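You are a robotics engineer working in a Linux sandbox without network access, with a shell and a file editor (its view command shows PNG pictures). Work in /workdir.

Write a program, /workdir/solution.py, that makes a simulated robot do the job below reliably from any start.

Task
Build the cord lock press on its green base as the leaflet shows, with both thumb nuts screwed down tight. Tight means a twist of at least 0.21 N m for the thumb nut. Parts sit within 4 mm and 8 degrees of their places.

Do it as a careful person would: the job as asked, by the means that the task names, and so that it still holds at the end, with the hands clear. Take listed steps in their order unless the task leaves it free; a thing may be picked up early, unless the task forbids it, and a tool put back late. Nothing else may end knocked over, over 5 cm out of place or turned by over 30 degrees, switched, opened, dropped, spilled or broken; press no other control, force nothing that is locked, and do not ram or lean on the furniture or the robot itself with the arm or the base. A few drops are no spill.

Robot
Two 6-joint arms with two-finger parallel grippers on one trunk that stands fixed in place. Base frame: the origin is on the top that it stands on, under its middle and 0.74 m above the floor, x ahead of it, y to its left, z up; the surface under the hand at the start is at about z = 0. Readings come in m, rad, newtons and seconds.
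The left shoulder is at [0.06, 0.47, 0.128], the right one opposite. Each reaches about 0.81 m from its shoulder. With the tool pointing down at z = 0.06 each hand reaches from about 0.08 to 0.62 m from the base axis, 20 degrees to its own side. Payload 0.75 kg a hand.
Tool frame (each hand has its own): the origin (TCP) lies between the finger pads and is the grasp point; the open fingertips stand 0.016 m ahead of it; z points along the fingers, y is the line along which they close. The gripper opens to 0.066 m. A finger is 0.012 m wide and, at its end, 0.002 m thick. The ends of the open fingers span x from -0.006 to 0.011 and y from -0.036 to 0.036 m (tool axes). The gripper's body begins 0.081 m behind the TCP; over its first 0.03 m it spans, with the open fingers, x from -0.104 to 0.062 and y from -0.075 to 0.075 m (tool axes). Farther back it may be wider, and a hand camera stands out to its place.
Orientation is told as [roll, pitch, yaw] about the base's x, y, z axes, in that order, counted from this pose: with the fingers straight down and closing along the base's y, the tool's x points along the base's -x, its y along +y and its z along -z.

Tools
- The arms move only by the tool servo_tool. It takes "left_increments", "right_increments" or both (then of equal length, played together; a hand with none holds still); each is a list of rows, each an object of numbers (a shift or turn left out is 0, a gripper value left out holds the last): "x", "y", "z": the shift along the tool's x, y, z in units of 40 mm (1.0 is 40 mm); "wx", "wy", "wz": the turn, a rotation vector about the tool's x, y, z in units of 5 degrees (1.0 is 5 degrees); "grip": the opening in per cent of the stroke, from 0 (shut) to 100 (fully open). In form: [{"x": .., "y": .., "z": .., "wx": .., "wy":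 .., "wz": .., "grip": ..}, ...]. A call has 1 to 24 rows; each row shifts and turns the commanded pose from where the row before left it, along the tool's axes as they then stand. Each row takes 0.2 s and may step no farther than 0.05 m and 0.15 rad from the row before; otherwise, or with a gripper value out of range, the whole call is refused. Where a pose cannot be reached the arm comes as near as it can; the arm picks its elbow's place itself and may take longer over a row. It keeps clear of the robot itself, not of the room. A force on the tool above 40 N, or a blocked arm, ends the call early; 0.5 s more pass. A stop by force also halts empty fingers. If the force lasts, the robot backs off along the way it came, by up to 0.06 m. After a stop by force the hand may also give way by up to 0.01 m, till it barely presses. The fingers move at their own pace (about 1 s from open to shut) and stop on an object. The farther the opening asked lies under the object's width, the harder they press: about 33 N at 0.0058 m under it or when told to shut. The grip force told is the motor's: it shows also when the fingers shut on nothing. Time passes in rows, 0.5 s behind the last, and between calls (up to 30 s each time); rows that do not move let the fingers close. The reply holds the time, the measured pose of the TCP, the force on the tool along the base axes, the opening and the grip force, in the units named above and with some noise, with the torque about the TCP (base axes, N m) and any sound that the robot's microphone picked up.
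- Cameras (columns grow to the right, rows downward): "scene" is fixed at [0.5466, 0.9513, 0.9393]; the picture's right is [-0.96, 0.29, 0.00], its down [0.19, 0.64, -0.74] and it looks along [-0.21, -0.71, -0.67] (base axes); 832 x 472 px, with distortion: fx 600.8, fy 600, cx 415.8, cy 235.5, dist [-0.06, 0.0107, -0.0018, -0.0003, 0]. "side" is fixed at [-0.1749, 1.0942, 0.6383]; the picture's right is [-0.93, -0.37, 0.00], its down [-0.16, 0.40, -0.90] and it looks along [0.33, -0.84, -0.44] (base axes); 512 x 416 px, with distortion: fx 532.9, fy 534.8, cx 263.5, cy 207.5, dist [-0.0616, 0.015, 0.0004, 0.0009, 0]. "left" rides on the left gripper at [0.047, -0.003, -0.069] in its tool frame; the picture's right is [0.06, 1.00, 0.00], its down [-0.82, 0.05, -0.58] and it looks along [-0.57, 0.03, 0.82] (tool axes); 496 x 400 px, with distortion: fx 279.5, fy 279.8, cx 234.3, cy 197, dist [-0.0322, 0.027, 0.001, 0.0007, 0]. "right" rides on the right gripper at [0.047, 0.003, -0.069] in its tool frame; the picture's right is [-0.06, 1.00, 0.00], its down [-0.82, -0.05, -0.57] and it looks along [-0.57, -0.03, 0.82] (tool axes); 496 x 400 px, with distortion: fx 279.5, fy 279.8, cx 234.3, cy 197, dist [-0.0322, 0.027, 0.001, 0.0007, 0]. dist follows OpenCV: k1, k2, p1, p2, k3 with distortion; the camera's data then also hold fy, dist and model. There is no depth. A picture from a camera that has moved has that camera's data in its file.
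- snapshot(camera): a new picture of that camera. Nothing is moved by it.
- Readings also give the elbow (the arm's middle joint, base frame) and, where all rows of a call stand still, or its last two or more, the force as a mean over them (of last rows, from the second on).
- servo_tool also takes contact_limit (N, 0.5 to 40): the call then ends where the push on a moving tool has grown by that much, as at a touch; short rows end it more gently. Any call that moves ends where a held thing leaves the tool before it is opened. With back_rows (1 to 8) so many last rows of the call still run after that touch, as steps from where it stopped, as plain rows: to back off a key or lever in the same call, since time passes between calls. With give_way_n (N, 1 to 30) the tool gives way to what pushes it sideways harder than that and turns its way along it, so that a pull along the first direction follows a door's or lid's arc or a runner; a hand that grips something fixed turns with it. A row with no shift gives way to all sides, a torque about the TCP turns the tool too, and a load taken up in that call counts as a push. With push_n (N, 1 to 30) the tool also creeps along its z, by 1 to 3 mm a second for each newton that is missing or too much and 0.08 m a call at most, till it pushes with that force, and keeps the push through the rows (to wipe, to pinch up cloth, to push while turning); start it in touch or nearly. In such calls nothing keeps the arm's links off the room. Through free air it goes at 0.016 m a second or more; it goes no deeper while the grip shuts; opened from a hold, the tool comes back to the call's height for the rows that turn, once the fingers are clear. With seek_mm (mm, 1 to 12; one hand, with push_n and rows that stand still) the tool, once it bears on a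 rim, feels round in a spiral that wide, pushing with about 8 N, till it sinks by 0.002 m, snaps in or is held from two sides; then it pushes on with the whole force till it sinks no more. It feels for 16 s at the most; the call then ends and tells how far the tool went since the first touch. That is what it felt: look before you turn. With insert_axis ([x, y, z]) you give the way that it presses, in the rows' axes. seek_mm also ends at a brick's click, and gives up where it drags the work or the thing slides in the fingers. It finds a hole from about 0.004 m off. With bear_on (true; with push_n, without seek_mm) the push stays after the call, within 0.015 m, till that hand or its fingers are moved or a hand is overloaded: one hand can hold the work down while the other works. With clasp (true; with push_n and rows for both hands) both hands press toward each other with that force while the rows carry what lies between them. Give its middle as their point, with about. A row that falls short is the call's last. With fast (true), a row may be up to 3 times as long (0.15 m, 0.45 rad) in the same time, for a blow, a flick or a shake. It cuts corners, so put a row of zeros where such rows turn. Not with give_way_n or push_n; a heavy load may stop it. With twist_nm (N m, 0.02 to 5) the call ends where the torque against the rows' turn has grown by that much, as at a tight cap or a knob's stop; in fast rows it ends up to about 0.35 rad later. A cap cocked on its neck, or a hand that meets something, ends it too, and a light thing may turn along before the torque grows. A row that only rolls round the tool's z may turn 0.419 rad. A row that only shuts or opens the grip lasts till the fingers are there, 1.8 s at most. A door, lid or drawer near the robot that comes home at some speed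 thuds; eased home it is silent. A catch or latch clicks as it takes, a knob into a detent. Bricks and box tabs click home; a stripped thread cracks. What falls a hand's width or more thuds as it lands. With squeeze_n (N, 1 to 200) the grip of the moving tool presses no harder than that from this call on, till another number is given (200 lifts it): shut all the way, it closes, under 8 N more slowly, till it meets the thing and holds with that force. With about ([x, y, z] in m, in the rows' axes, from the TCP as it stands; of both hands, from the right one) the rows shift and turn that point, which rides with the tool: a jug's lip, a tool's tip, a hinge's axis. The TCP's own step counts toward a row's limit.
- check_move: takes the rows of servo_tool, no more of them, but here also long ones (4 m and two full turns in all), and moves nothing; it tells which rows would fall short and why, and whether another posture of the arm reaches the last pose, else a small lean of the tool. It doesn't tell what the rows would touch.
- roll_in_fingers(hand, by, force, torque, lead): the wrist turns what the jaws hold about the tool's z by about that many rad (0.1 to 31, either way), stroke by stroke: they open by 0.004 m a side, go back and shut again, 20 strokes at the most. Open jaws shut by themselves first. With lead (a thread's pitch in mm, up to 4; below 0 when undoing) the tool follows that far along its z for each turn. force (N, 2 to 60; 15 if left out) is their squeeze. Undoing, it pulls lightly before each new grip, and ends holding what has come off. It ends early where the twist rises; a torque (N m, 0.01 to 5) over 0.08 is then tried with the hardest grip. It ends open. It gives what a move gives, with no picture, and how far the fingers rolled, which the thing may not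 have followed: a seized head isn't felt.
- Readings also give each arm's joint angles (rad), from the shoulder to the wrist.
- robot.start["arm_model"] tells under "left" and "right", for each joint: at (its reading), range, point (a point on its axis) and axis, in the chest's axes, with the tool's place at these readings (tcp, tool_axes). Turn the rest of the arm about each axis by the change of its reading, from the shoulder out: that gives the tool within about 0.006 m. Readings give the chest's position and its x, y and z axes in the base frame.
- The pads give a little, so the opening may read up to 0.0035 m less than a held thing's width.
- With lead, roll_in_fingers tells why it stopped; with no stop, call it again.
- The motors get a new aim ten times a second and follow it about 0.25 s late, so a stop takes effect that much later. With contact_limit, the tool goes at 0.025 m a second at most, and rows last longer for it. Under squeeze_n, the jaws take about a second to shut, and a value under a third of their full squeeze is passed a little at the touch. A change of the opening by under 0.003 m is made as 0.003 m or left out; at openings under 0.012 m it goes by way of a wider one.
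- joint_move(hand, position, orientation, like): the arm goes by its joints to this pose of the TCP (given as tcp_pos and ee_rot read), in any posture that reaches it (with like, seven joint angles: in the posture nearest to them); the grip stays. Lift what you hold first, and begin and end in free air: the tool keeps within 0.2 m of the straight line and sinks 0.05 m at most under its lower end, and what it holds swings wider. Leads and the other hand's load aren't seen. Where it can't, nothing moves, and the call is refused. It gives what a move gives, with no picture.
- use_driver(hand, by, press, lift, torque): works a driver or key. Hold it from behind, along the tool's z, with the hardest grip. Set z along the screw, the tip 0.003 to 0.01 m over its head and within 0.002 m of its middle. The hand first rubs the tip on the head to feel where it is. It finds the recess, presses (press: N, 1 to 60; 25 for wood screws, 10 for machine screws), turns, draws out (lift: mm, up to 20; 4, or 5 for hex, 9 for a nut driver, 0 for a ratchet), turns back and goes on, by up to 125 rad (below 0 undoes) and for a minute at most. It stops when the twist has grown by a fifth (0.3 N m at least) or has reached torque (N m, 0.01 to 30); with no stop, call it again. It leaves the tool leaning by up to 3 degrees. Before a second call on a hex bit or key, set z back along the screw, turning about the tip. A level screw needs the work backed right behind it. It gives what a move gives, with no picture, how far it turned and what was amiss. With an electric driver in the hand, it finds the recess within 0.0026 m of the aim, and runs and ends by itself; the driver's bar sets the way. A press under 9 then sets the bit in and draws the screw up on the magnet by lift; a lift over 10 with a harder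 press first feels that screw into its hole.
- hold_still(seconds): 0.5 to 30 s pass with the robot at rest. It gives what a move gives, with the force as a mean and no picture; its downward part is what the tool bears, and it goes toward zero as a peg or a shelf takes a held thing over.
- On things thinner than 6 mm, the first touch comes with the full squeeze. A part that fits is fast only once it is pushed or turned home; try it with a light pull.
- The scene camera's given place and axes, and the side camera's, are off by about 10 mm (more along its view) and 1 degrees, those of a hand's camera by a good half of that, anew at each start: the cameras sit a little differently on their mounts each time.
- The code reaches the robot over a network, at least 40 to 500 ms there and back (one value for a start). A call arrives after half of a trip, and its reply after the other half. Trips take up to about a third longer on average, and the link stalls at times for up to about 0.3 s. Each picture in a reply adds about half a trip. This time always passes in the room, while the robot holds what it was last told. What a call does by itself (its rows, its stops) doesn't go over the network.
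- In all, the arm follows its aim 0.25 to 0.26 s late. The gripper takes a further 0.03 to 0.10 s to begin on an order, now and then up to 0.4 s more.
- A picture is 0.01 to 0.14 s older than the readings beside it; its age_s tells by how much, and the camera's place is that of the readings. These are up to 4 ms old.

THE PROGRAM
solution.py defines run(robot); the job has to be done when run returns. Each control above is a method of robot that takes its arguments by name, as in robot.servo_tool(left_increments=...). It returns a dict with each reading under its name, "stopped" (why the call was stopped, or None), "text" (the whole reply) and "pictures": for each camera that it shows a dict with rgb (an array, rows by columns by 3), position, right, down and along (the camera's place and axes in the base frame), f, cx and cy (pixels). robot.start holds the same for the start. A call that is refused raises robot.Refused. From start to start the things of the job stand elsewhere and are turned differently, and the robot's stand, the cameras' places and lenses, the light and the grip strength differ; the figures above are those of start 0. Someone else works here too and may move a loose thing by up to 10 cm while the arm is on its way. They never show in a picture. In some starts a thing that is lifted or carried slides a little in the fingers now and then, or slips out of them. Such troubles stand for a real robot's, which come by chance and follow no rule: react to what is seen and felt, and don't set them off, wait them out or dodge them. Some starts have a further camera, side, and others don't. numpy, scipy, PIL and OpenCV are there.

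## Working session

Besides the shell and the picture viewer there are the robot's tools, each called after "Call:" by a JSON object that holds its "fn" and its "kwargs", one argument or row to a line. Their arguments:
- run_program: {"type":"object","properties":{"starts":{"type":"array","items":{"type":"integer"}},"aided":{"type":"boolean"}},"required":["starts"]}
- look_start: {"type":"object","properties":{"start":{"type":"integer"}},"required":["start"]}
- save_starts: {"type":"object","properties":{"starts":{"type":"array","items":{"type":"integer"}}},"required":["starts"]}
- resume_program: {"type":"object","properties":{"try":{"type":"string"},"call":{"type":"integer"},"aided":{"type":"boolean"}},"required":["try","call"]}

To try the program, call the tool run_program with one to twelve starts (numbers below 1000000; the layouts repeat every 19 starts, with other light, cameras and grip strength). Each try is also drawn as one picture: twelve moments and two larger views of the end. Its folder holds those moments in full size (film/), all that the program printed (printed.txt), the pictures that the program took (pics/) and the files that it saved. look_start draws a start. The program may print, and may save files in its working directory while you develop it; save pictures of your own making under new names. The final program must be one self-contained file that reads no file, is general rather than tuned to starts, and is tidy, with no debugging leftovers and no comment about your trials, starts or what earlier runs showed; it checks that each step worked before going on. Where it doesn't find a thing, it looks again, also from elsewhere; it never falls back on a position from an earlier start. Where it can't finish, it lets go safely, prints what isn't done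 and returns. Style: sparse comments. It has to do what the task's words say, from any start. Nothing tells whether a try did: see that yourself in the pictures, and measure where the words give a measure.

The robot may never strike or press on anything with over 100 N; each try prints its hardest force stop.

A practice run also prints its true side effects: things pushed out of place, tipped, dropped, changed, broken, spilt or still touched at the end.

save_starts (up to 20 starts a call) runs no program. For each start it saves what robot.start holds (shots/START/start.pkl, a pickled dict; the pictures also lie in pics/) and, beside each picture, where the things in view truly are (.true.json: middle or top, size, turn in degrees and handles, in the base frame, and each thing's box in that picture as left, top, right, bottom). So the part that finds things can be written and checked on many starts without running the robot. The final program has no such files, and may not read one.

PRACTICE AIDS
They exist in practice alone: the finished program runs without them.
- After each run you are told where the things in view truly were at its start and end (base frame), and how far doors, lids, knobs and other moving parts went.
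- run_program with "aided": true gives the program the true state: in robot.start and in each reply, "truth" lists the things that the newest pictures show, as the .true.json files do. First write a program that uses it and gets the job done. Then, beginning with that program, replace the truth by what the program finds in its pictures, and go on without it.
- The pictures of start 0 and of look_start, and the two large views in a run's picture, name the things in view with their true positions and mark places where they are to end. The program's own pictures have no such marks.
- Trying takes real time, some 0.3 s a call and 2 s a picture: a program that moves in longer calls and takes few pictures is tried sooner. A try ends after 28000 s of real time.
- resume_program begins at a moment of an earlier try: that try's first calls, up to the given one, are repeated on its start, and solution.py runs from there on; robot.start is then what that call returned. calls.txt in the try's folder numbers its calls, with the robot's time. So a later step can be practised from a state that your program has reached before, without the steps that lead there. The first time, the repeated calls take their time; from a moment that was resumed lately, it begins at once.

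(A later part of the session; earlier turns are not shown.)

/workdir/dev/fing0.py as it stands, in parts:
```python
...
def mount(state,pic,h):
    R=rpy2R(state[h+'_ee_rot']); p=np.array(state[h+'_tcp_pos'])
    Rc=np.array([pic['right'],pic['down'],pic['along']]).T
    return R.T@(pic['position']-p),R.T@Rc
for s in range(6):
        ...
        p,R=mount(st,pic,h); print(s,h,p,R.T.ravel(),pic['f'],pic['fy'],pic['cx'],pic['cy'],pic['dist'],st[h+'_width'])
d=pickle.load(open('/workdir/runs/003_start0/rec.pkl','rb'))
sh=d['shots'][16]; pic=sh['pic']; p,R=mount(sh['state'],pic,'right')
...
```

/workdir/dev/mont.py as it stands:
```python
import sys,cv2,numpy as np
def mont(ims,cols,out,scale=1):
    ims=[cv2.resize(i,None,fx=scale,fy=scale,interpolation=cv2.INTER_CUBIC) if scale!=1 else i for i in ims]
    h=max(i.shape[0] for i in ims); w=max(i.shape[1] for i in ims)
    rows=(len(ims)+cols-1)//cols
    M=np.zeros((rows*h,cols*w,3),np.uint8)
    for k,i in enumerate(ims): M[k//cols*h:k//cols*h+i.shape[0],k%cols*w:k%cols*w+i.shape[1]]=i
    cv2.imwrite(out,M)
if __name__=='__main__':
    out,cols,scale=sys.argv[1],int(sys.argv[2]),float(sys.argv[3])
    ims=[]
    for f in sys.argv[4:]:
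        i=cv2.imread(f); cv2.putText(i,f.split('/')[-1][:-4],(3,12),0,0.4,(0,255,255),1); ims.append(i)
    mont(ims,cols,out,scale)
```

```bash
cd /workdir; cat > dev/core0.py <<'E'
import numpy as np, cv2
from scipy.spatial.transform import Rotation
np.set_printoptions(precision=4,suppress=True,linewidth=170)
DOWN=np.diag([-1.,1,-1])
def rot(v): return cv2.Rodrigues(np.asarray(v,float))[0]
def rotvec(R): return Rotation.from_matrix(R).as_rotvec()
def pose(p=(0,0,0),R=np.eye(3)):
    T=np.eye(4); T[:3,:3]=R; T[:3,3]=p; return T
def inv(T): return pose(-T[:3,:3].T@T[:3,3],T[:3,:3].T)
def apply(T,X): return np.asarray(X)@T[:3,:3].T+T[:3,3]
def step(d): return pose(d[:3],rot(d[3:]))
def gap(A,B):
    D=inv(A)@B; return np.r_[D[:3,3],rotvec(D[:3,:3])]
def unit(v): return v/np.maximum(np.linalg.norm(v,axis=-1,keepdims=True),1e-12)
def flat(x,y,yaw=0,z=0): return pose((x,y,z),rot((0,0,yaw)))
def tool_pose(st,h): return pose(st[h+'_tcp_pos'],Rotation.from_euler('xyz',st[h+'_ee_rot']).as_matrix()@DOWN)
def ortho(R):
    u,_,v=np.linalg.svd(R); return u@v
class View:
    def __init__(s,pic):
        s.rgb=pic['rgb']; s.img=pic['rgb'].astype(np.float32)
        s.h,s.w=s.rgb.shape[:2]
        s.f=np.array([pic['f'],pic.get('fy',pic['f'])]); s.c=np.array([pic['cx'],pic['cy']]); s.dist=np.array(pic.get('dist',np.zeros(5)),float)
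        s.told=pose(pic['position'],ortho(np.array([pic['right'],pic['down'],pic['along']]).T))
        s.T=s.told.copy(); s.block=np.zeros((s.h,s.w),np.uint8)
    def pix(s,X):
        z=np.maximum(X[...,2],1e-4); x,y=np.clip(X[...,0]/z,-1.6,1.6),np.clip(X[...,1]/z,-1.6,1.6)
        k1,k2,p1,p2,k3=s.dist; r=x*x+y*y; g=1+r*(k1+r*(k2+r*k3))
        return np.stack([x*g+2*p1*x*y+p2*(r+2*x*x),y*g+p1*(r+2*y*y)+2*p2*x*y],-1)*s.f+s.c
    def rays(s,uv):
        K=np.array([[s.f[0],0,s.c[0]],[0,s.f[1],s.c[1]],[0,0,1]])
        x=cv2.undistortPoints(np.asarray(uv,float).reshape(-1,1,2),K,s.dist)[:,0]
        return np.c_[x,np.ones(len(x))]
# primitives: ('box',hx,hy,z0,z1) ('cyl',x,r,z0,z1) ('hole',x,r,z0,z1)
def seg(a,b,n):
    a,b=np.array(a,float),np.array(b,float); t=(np.arange(n)[:,None]+.5)/n
    return a+(b-a)*t,np.tile(unit(b-a),(n,1))
def ring(x,r,z,n):
    a=(np.arange(n)+.5)*2*np.pi/n; c,s=np.cos(a),np.sin(a)
    return np.c_[x+r*c,r*s,np.full(n,z)],np.c_[-s,c,0*a]
def edges(shape,eye):
    P,D,G=[],[],[]
    def add(pd,tag): P.append(pd[0]);D.append(pd[1]);G.extend([tag]*len(pd[0]))
    for k,(kind,a,b,z0,z1) in enumerate(shape):
        if kind=='box':
            for z,nm in((z0,'lo'),(z1,'hi')):
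                for sg in(-1,1):
                    add(seg((-a,sg*b,z),(a,sg*b,z),40),f'{k}{nm}'); add(seg((sg*a,-b,z),(sg*a,b,z),16),f'{k}{nm}')
            for sx in(-1,1):
                for sy in(-1,1): add(seg((sx*a,sy*b,z0),(sx*a,sy*b,z1),3),f'{k}v')
        else:
            add(ring(a,b,z1,32),f'{k}hi'); add(ring(a,b,z0,32),f'{k}lo')
            if kind=='cyl':
                e=eye[:2]-(a,0); d=max(np.hypot(*e),b*1.01); t=np.arctan2(e[1],e[0])
                for sg in(-1,1):
                    u=t+sg*np.arccos(b/d); q=(a+b*np.cos(u),b*np.sin(u))
                    add(seg((*q,z0),(*q,z1),20 if z1-z0>.05 else 6),f'{k}s')
    return np.vstack(P),np.vstack(D),np.array(G)
def hidden(shape,eye,P,eps=2e-4):
    d=eye-P; d=np.where(np.abs(d)<1e-9,1e-9,d); out=np.zeros(len(P),bool)
    def slab(i,lo,hi):
        a,b=(lo-P[:,i])/d[:,i],(hi-P[:,i])/d[:,i]; return np.minimum(a,b),np.maximum(a,b)
    def tube(x,r):
        o=P[:,:2]-(x,0); A=(d[:,:2]**2).sum(1); B=(o*d[:,:2]).sum(1); q=B*B-A*((o*o).sum(1)-r*r)
        w=np.sqrt(np.maximum(q,0)); return np.where(q>0,(-B-w)/A,9),np.where(q>0,(-B+w)/A,-9)
    holes=[(tube(a,b+eps),slab(2,z0-eps,z1+eps)) for kind,a,b,z0,z1 in shape if kind=='hole']
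    for kind,a,b,z0,z1 in shape:
        if kind=='hole': continue
        sp=[slab(2,z0+eps,z1-eps)]+([slab(0,-a+eps,a-eps),slab(1,-b+eps,b-eps)] if kind=='box' else [tube(a,b-eps)])
        lo=np.maximum(np.max([s[0] for s in sp],0),0); hi=np.minimum(np.min([s[1] for s in sp],0),1)
        hit=hi>lo
        for (t0,t1),(u0,u1) in holes: hit&=~((np.maximum(t0,u0)<=lo)&(np.minimum(t1,u1)>=hi))
        out|=hit
    return out
def sample(img,uv):
    uv=uv.astype(np.float32); sh=uv.shape[:-1]; uv=uv.reshape(sh[0],-1,2)
    return cv2.remap(img,uv[...,0],uv[...,1],cv2.INTER_LINEAR,borderMode=cv2.BORDER_REPLICATE).reshape(*sh,-1)
def search(img,uv,n,reach):
    s=np.arange(-reach-1.5,reach+1.6,.5); t=np.c_[-n[:,1],n[:,0]]
    g=uv[:,None,None]+s[None,:,None,None]*n[:,None,None]+np.array([-1.2,0,1.2])[None,None,:,None]*t[:,None,None]
    pr=sample(img,g).mean(2)
    gr=np.linalg.norm(pr[:,3:-1]+pr[:,4:]-pr[:,1:-3]-pr[:,:-4],axis=2)/3; s=s[2:-2]
    pk=(gr[:,1:-1]>=gr[:,:-2])&(gr[:,1:-1]>gr[:,2:])
    sc=np.where(pk,np.sqrt(gr[:,1:-1])*np.exp(-.5*(s[1:-1]/(.7*reach))**2),0)
    i=sc.argmax(1)+1; k=np.arange(len(uv)); a,b,c=gr[k,i-1],gr[k,i],gr[k,i+1]
    off=s[i]+.25*(a-c)/np.minimum(a-2*b+c,-1e-6)
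    return np.where(sc.max(1)>0,off,0),np.where(sc.max(1)>0,b,0)
def finger_block(view,width,mount):
    m=np.zeros((view.h,view.w),np.uint8)
    for sg in(-1,1):
        for pts in ([(-.006,0,.017),(.006,0,.017),(.006,.003,.017),(.026,0,-.047),(.024,.02,-.045),(-.011,0,-.05),(-.011,.02,-.05),(.02,0,-.06)],
                    [(x,y,z) for x,z in((.024,-.045),(.031,-.054),(.031,-.06),(.02,-.065),(-.005,-.055)) for y in(0,.045)]):
            P=np.array(pts); P[:,1]=sg*(P[:,1]+width/2); X=apply(inv(mount),P); X[:,2]=np.maximum(X[:,2],.003)
            cv2.fillConvexPoly(m,cv2.convexHull(np.clip(X[:,:2]/X[:,2:]*view.f+view.c,-3000,3000).astype(np.int32)),1)
    return m
def draw(view,items,scale=2):
    a=cv2.resize((255*(view.rgb[:,:,::-1]/255.)**.8).astype(np.uint8),None,fx=scale,fy=scale,interpolation=cv2.INTER_CUBIC)
    for uv,col in items:
        for p in uv:
            if np.all(np.abs(p)<3000): cv2.circle(a,tuple(np.round(((p+.5)*scale-.5)*16).astype(int)),12,col,-1,cv2.LINE_AA,4)
    return a
E
cat > dev/t1.py <<'E'
from core0 import *
import pickle
from mont import mont
d=pickle.load(open('/workdir/runs/003_start0/rec.pkl','rb'))
base=[('box',.095,.04,0,.02)]+[('cyl',x,.006,.02,.12) for x in(-.07,.07)]+[('cyl',x,.004,.12,.134) for x in(-.07,.07)]+[('hole',x,.014,.015,.02) for x in(-.034,0,.034)]
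SH={'press base':base,'palm bar':[('box',.09,.017,0,.014)]+[('hole',x,.0065,0,.014) for x in(-.07,.07)],
'punch plate':[('box',.09,.017,0,.011)]+[('hole',x,.0065,0,.011) for x in(-.07,.07)]+[('hole',x,.005,0,.011) for x in(-.034,0,.034)],
'press nest':[('cyl',0,.013,0,.026),('hole',0,.0095,0,.026)],'stop collar':[('cyl',0,.012,0,.02),('hole',0,.0065,0,.02)],
'return spring':[('cyl',0,.011,0,.045),('hole',0,.008,0,.045)],'thumb nut':[('cyl',0,.0138,.004,.014),('hole',0,.004,0,.014)],'brass punch':[('cyl',0,.0045,0,.028),('cyl',0,.009,.028,.038)]}
out=[]
for i in (4,5,7,10,20,17):
    sh=d['shots'][i]; v=View(sh['pic']); it=[]
    for t in sh['truth']:
        if t['name'] not in SH: continue
        T=inv(v.T)@flat(*t['centre'][:2],np.radians(t['yaw'])); eye=inv(T)[:3,3]
        P,D,G=edges(SH[t['name']],eye); ok=~hidden(SH[t['name']],eye,P)
        it.append((v.pix(apply(T,P[ok])),(0,255,255)))
    a=draw(v,it,1.3)
    out.append(a)
mont(out,3,'v.png')
E
cd dev; python3 t1.py
```

```text
(no output)
```

View /workdir/dev/v.png

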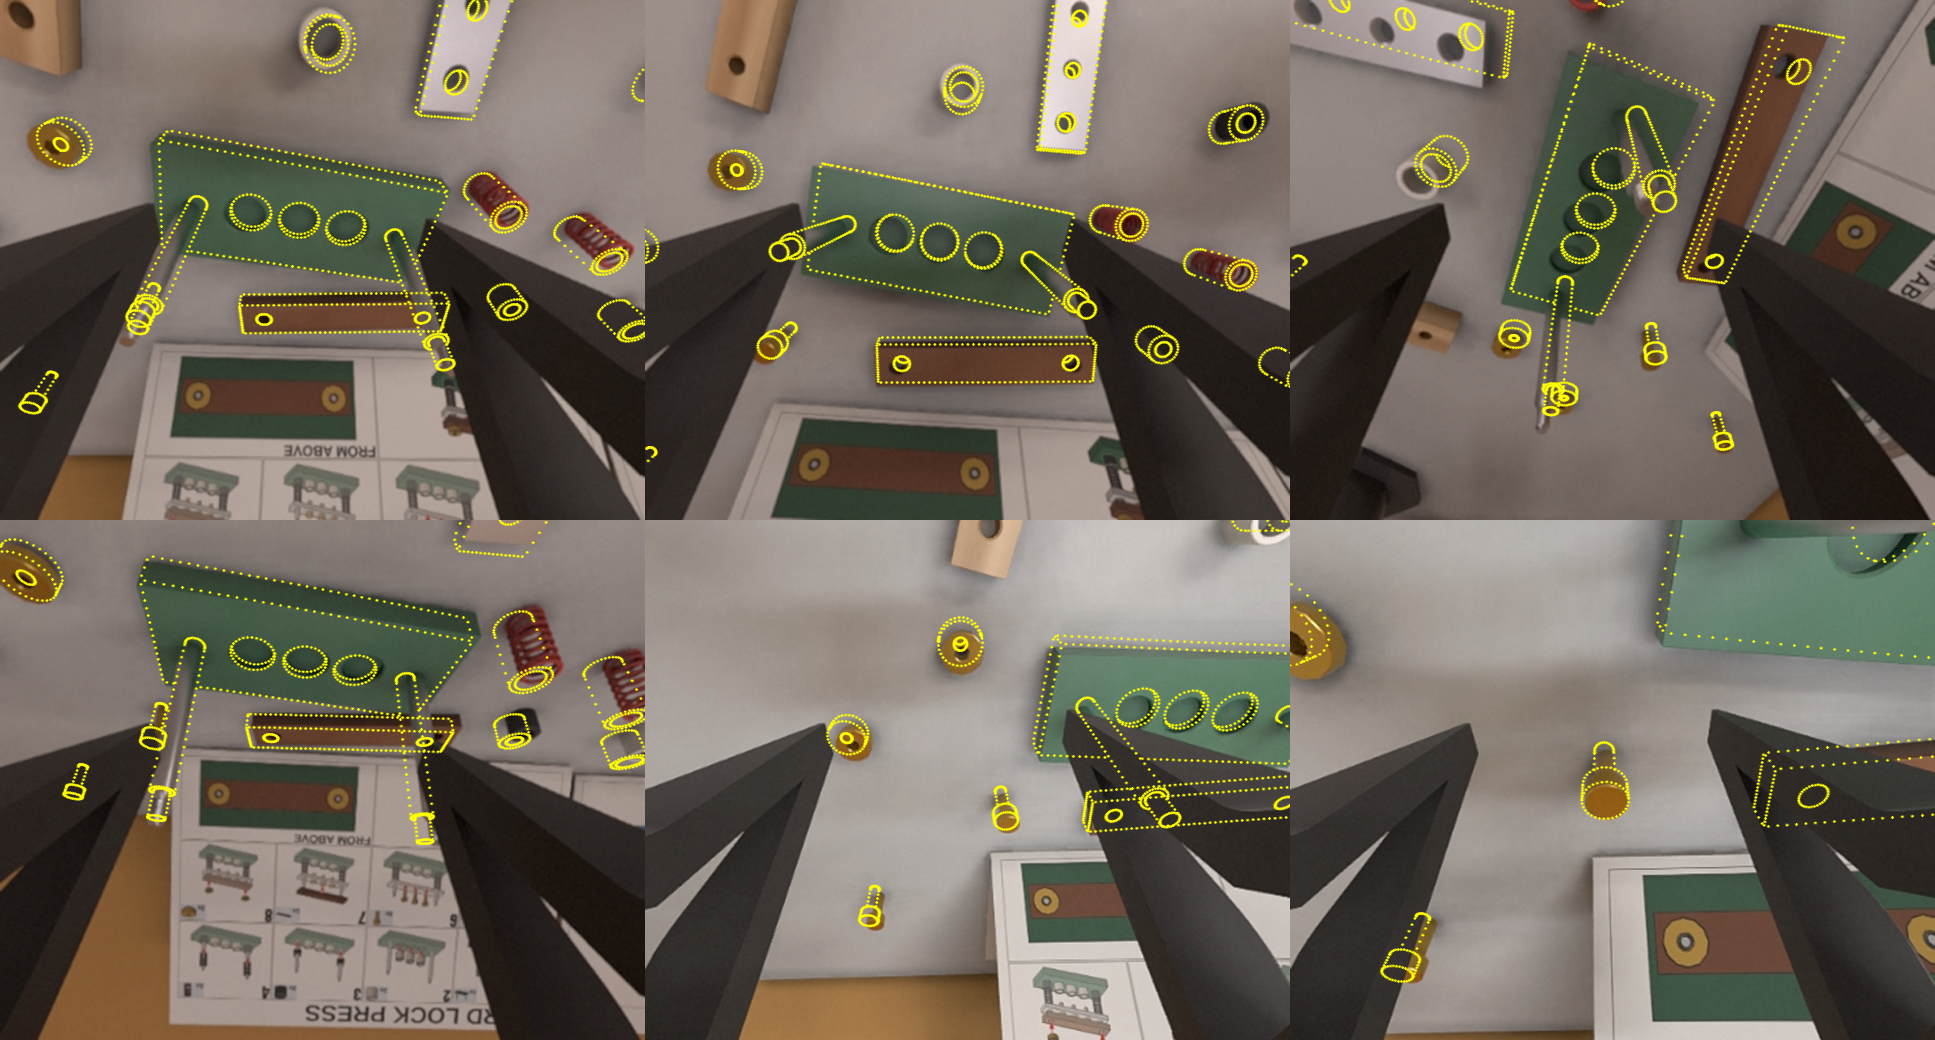

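```bash
cd /workdir; cat >> dev/core0.py <<'E'
SIDE={'left':-1,'right':1}
SH_={'left':np.array([.06,.47,.128]),'right':np.array([.06,-.47,.128])}
UP=np.array([.05955,0,.3]); FORE=.3; HAND=.1997
def Rz(a): return rot((0,0,a))
def Ry(a): return rot((0,a,0))
def chain(h,q):
    s=SIDE[h]; F=[]; T=pose(SH_[h],Rz(s*q[0])); F.append(T)
    T=T@pose(R=Ry(q[1])); F.append(T)
    T=T@pose(UP,Ry(q[2])); F.append(T)
    T=T@pose((0,0,FORE),Rz(s*q[3])); F.append(T)
    T=T@pose(R=Ry(q[4])); F.append(T)
    T=T@pose(R=Rz(s*q[5])); F.append(T)
    return F,T@pose((0,0,HAND))
def fk(h,q): return chain(h,q)[1]
def jac(h,q):
    F,T=chain(h,q); s=SIDE[h]
    ax=[s*F[0][:3,2],F[1][:3,1],F[2][:3,1],s*F[3][:3,2],F[4][:3,1],s*F[5][:3,2]]
    return np.array([np.r_[np.cross(a,T[:3,3]-f[:3,3]),a] for a,f in zip(ax,F)]).T
def ik(h,T):
    s=SIDE[h]; w=T[:3,3]-HAND*T[:3,2]-SH_[h]; a=np.arctan2(w[1],w[0]); r=np.hypot(w[0],w[1]); d=np.linalg.norm(w); L=np.linalg.norm(UP)
    c=(d*d-L*L-FORE**2)/(2*L*FORE)
    if abs(c)>1: return None
    e=np.arccos(c); o=np.arctan2(UP[0],UP[2]); q1=np.arctan2(r,w[2])-np.arctan2(FORE*np.sin(e),L+FORE*c)-o; q2=e+o
    M=(Rz(a)@Ry(q1+q2)).T@T[:3,:3]
    return np.array([s*a,q1,q2,s*np.arctan2(M[1,2],M[0,2]),np.arccos(np.clip(M[2,2],-1,1)),s*np.arctan2(M[2,1],-M[2,0])])
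def joints(st,h): return np.array(st[h+'_joint angles'])[[0,1,3,4,5,6]]
def aim(h,p,dyaw,tilt):
    a=np.arctan2(p[1]-SH_[h][1],p[0]-SH_[h][0])
    return pose(p,Rz(a+dyaw)@Ry(-tilt)@DOWN)
import pickle
class Rec:
    def __init__(s,robot):
        s.robot=robot; s.r=robot.start; s.log=[]; s.shots=[]
        s.cmd={h:tool_pose(s.r,h) for h in SIDE}
    def call(s,name,tag='',**kw):
        r=getattr(s.robot,name)(**kw)
        if 'clock' in r: s.r=r
        s.log.append(dict(name=name,kw=kw,tag=tag,cmd=dict(s.cmd),r={k:v for k,v in r.items() if k not in('pictures',)}))
        if r['stopped']: print('STOP',name,r['stopped'])
        return r
    def path(s,h,Ts,grip=None,tag='',still=0,**kw):
        rows=[]; C=s.cmd[h]
        for T in Ts:
            g=gap(C,T); n=int(max(1,np.ceil(np.linalg.norm(g[:3])/.04),np.ceil(np.linalg.norm(g[3:])/.14))); C0=C
            for i in range(1,n+1):
                N=C0@step(g*i/n); d=gap(C,N); C=N
                rows.append(dict(zip(('x','y','z','wx','wy','wz'),map(float,np.r_[d[:3]/.04,np.degrees(d[3:])/5]))))
        if grip is not None: rows[0]['grip']=grip
        rows+=[{'x':0}]*still
        s.cmd[h]=C
        for i in range(0,len(rows),24): r=s.call('servo_tool',tag,**{h+'_increments':rows[i:i+24]},**kw)
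        return r
    def move(s,h,T,**kw): return s.path(h,[T],**kw)
    def jmove(s,h,T):
        s.cmd[h]=T
        return s.call('joint_move',hand=h,position=list(map(float,T[:3,3])),orientation=list(map(float,Rotation.from_matrix(T[:3,:3]@DOWN).as_euler('xyz'))))
    def snap(s,cam,tag=''):
        r=s.call('snapshot',camera=cam)
        s.shots.append(dict(cam=cam,tag=tag,pic=r['pictures'][cam],n=len(s.log),cmd=dict(s.cmd),state={k:v for k,v in s.r.items() if k not in('pictures','text','truth')},truth=r.get('truth')))
        return r['pictures'][cam]
    def save(s): pickle.dump(dict(log=s.log,shots=s.shots,start={k:v for k,v in s.robot.start.items()}),open('rec.pkl','wb'))
E
cat > dev/t2.py <<'E'
from core0 import *
d=pickle.load(open('/workdir/runs/003_start0/rec.pkl','rb'))
for sh in d['shots'][:21:2]:
    h=sh['cam']; q=joints(sh['state'],h); T=tool_pose(sh['state'],h)
    print(gap(fk(h,q),T), ik(h,T)-q)
E
cd dev; python3 t2.py; cd ..; cat > solution.py <<'E'
import sys; sys.path.insert(0,'/workdir/dev')
from core0 import *
def run(robot):
    b=Rec(robot); rng=np.random.default_rng(int(robot.start['left_tcp_pos'][1]*1e4)%1000)
    tr=robot.start['truth']
    base=[t for t in tr if t['name']=='press base'][0]; B=flat(*base['centre'][:2],np.radians(base['yaw']))
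    park={h:aim(h,np.array([.25,-.36*SIDE[h],.25]),0,0) for h in SIDE}
    for h in SIDE: b.move(h,park[h]); b.jmove(h,park[h])
    for h in SIDE:
        n=0; todo=[]
        while len(todo)<26:
            p=np.array([rng.uniform(.14,.38),rng.uniform(-.15,.3)*-SIDE[h],rng.uniform(.175,.26)])
            T=aim(h,p,rng.uniform(-1.2,1.2),rng.uniform(0,.45)*(rng.random()<.7))
            q=ik(h,T)
            if q is None or q[2]<.5 or q[4]>2.1: continue
            cam=apply(T,(.047,0,-.069)); al=T[:3,:3]@np.array([-.3,0,.95]); g=cam-al*cam[2]/al[2]
            if np.linalg.norm(g[:2]-B[:2,3])>.16: continue
            if apply(T,(-.11,0,-.08))[0]>.5: continue
            todo.append(T)
        for T in todo:
            b.move(h,T,still=2,grip=100,tag='cal'); b.snap(h,'cal')
        T=aim(h,np.array([.3,-.08*SIDE[h],.19]),0,.3)
        b.move(h,T,still=2)
        for g in(100,60,35,100): b.call('servo_tool',**{h+'_increments':[{'grip':g}]}); b.snap(h,'grip')
        if h=='right':
            for ax in range(3):
                for dd in [1]*8+[-1]*12+[2]*3:
                    T=T.copy(); T[ax,3]+=dd*.001
                    b.move(h,T,tag='step')
            for i in range(4): b.call('hold_still','hold',seconds=1)
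        b.move(h,park[h])
    b.save()
E
```

```text
[-0.0002  0.0003 -0.     -0.0005  0.0003  0.0002] [-0.0007  0.0015 -0.0033 -0.0002  0.0022 -0.0012]
[ 0.0002 -0.0003  0.0001  0.0013  0.0002 -0.0016] [ 0.0003 -0.0023  0.005   0.0012 -0.0033  0.0025]
[ 0.0001  0.0001 -0.0003  0.0019 -0.001  -0.0008] [ 0.0002 -0.0023  0.0028 -0.0002 -0.0027  0.001 ]
[-0.0001  0.0001 -0.0004 -0.0008 -0.0019 -0.0019] [ 0.0005 -0.0008 -0.0001 -0.0015 -0.0004  0.0024]
[-0.     -0.0003 -0.0002  0.001   0.0002 -0.001 ] [ 0.0003  0.0014 -0.0031  0.001   0.0023  0.0017]
[-0.0006  0.0001 -0.0002 -0.0001 -0.0009 -0.0028] [-0.0006 -0.0003 -0.0008 -0.0008  0.0007  0.002 ]
[-0.0002 -0.0003 -0.0003  0.002  -0.0013 -0.0007] [-0.0001 -0.0008 -0.0001  0.0005 -0.0015  0.0004]
[ 0.0001  0.0001  0.0002 -0.0004 -0.0006  0.    ] [ 0.0005 -0.0004  0.001  -0.0009 -0.0008  0.001 ]
[-0.0003  0.0002 -0.0005  0.0001 -0.0016  0.0009] [ 0.0005 -0.0006 -0.0012 -0.0015  0.0007  0.0022]
[ 0.0001  0.0002 -0.0003 -0.     -0.0027 -0.    ] [ 0.0017 -0.0007  0.0001 -0.0028 -0.0006  0.0031]
[-0.0001  0.0001  0.0005  0.0006 -0.0026 -0.    ] [ 0.0012  0.0002  0.0015 -0.0025 -0.0025  0.0016]
```

Call:
{"fn": "run_program", "kwargs": {
  "starts": [0,3,8],
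  "aided": true
}}

```text
start 0: the program ran to its end; ended at 209 s after 201 calls; force stops 0; side effects: none; picture: runs/004_start0/film.png
truly, at the start (base frame, m): press base middle [0.314, 0.015, 0.067], turned 82.0 degrees; press nest middle [0.289, 0.317, 0.013], turned 5.0 degrees; brass punch middle [0.397, -0.107, 0.019], turned -34.0 degrees; press nest middle [0.205, 0.026, 0.013], turned 68.0 degrees; brass punch middle [0.078, -0.098, 0.019], turned 150.0 degrees; press nest middle [0.407, 0.315, 0.013], turned -178.0 degrees; brass punch middle [0.522, -0.236, 0.019], turned -180.0 degrees; stop collar middle [0.392, 0.201, 0.01], turned 31.0 degrees; return spring middle [0.291, 0.146, 0.023], turned -51.0 degrees; stop collar middle [0.215, 0.231, 0.01], turned 116.0 degrees; return spring middle [0.322, 0.23, 0.023], turned 3.0 degrees; punch plate middle [0.151, 0.105, 0.006], turned 179.0 degrees; palm bar middle [0.414, 0.059, 0.007], turned -87.0 degrees; thumb nut middle [0.269, -0.138, 0.007], turned -151.0 degrees; thumb nut middle [0.332, -0.223, 0.007], turned -16.0 degrees; punch holder middle [0.154, -0.107, 0.012], turned -17.0 degrees
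truly, at the end (base frame, m): press base middle [0.314, 0.015, 0.067], turned 82.0 degrees; press nest middle [0.289, 0.317, 0.013], turned 5.0 degrees; brass punch middle [0.397, -0.107, 0.019], turned -34.0 degrees; press nest middle [0.205, 0.026, 0.013], turned 68.0 degrees; brass punch middle [0.078, -0.098, 0.019], turned 150.0 degrees; press nest middle [0.407, 0.315, 0.013], turned -178.0 degrees; brass punch middle [0.522, -0.236, 0.019], turned -180.0 degrees; stop collar middle [0.392, 0.201, 0.01], turned 31.0 degrees; return spring middle [0.291, 0.146, 0.023], turned -51.0 degrees; stop collar middle [0.215, 0.231, 0.01], turned 116.0 degrees; return spring middle [0.322, 0.23, 0.023], turned 3.0 degrees; punch plate middle [0.151, 0.105, 0.006], turned 179.0 degrees; palm bar middle [0.414, 0.059, 0.007], turned -87.0 degrees; thumb nut middle [0.269, -0.138, 0.007], turned -151.0 degrees; thumb nut middle [0.332, -0.223, 0.007], turned -16.0 degrees; large housing middle [0.22, 0.385, 0.018], turned -82.0 degrees

start 3: the program ran to its end; ended at 222 s after 201 calls; force stops 0; side effects: none; picture: runs/004_start3/film.png
truly, at the start (base frame, m): press base middle [0.334, -0.073, 0.067], turned -86.0 degrees; press nest middle [0.205, 0.131, 0.013], turned 6.0 degrees; brass punch middle [0.185, -0.275, 0.019], turned -168.0 degrees; press nest middle [0.192, -0.012, 0.013], turned 122.0 degrees; brass punch middle [0.156, -0.069, 0.019], turned 160.0 degrees; press nest middle [0.156, 0.134, 0.013], turned 14.0 degrees; brass punch middle [0.251, 0.075, 0.019], turned -144.0 degrees; stop collar middle [0.371, 0.088, 0.01], turned 114.0 degrees; return spring middle [0.456, 0.127, 0.023], turned 88.0 degrees;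 stop collar middle [0.227, -0.118, 0.01], turned -1.0 degrees; return spring middle [0.252, 0.02, 0.023], turned -38.0 degrees; punch plate middle [0.096, 0.026, 0.006], turned 94.0 degrees; palm bar middle [0.42, -0.053, 0.007], turned -88.0 degrees; thumb nut middle [0.419, -0.273, 0.007], turned -157.0 degrees; thumb nut middle [0.197, -0.164, 0.007], turned -110.0 degrees; punch holder middle [0.26, -0.22, 0.012], turned 0.0 degrees
truly, at the end (base frame, m): press base middle [0.334, -0.073, 0.067], turned -86.0 degrees; press nest middle [0.205, 0.131, 0.013], turned 6.0 degrees; brass punch middle [0.185, -0.275, 0.019], turned -168.0 degrees; press nest middle [0.192, -0.012, 0.013], turned 122.0 degrees; brass punch middle [0.156, -0.069, 0.019], turned 160.0 degrees; press nest middle [0.156, 0.134, 0.013], turned 14.0 degrees; brass punch middle [0.251, 0.075, 0.019], turned -144.0 degrees; stop collar middle [0.371, 0.088, 0.01], turned 114.0 degrees; return spring middle [0.456, 0.127, 0.023], turned 88.0 degrees; stop collar middle [0.227, -0.118, 0.01], turned -1.0 degrees; return spring middle [0.252, 0.02, 0.023], turned -38.0 degrees; punch plate middle [0.096, 0.026, 0.006], turned 94.0 degrees; palm bar middle [0.42, -0.053, 0.007], turned -88.0 degrees; thumb nut middle [0.419, -0.273, 0.007], turned -157.0 degrees; thumb nut middle [0.197, -0.164, 0.007], turned -110.0 degrees; large housing middle [0.195, 0.355, 0.018], turned -106.0 degrees

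start 8: the program ran to its end; ended at 301 s after 201 calls; force stops 0; side effects: none; picture: runs/004_start8/film.png
truly, at the start (base frame, m): press base middle [0.332, -0.018, 0.067], turned -88.0 degrees; press nest middle [0.254, 0.103, 0.013], turned -112.0 degrees; brass punch middle [0.155, 0.005, 0.019], turned 31.0 degrees; press nest middle [0.423, 0.157, 0.013], turned -52.0 degrees; brass punch middle [0.094, -0.149, 0.019], turned 96.0 degrees; press nest middle [0.175, 0.173, 0.013], turned -119.0 degrees; brass punch middle [0.378, -0.233, 0.019], turned -75.0 degrees; stop collar middle [0.381, 0.224, 0.01], turned -142.0 degrees; return spring middle [0.451, 0.252, 0.023], turned -104.0 degrees; stop collar middle [0.267, 0.196, 0.01], turned -6.0 degrees; return spring middle [0.433, 0.31, 0.023], turned 92.0 degrees; punch plate middle [0.23, -0.022, 0.006], turned -88.0 degrees; palm bar middle [0.459, -0.075, 0.007], turned 80.0 degrees; thumb nut middle [0.262, -0.264, 0.007], turned 137.0 degrees; thumb nut middle [0.42, -0.351, 0.007], turned 115.0 degrees; punch holder middle [0.31, -0.17, 0.012], turned 0.0 degrees
truly, at the end (base frame, m): press base middle [0.332, -0.018, 0.067], turned -88.0 degrees; press nest middle [0.254, 0.103, 0.013], turned -112.0 degrees; brass punch middle [0.155, 0.005, 0.019], turned 31.0 degrees; press nest middle [0.423, 0.157, 0.013], turned -52.0 degrees; brass punch middle [0.094, -0.149, 0.019], turned 96.0 degrees; press nest middle [0.175, 0.173, 0.013], turned -119.0 degrees; brass punch middle [0.378, -0.233, 0.019], turned -75.0 degrees; stop collar middle [0.381, 0.224, 0.01], turned -142.0 degrees; return spring middle [0.451, 0.252, 0.023], turned -104.0 degrees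; stop collar middle [0.267, 0.196, 0.01], turned -6.0 degrees; return spring middle [0.433, 0.31, 0.023], turned 92.0 degrees; punch plate middle [0.23, -0.022, 0.006], turned -88.0 degrees; palm bar middle [0.459, -0.075, 0.007], turned 80.0 degrees; thumb nut middle [0.262, -0.264, 0.007], turned 137.0 degrees; thumb nut middle [0.42, -0.351, 0.007], turned 115.0 degrees; large housing middle [0.27, 0.335, 0.018], turned -82.0 degrees
```

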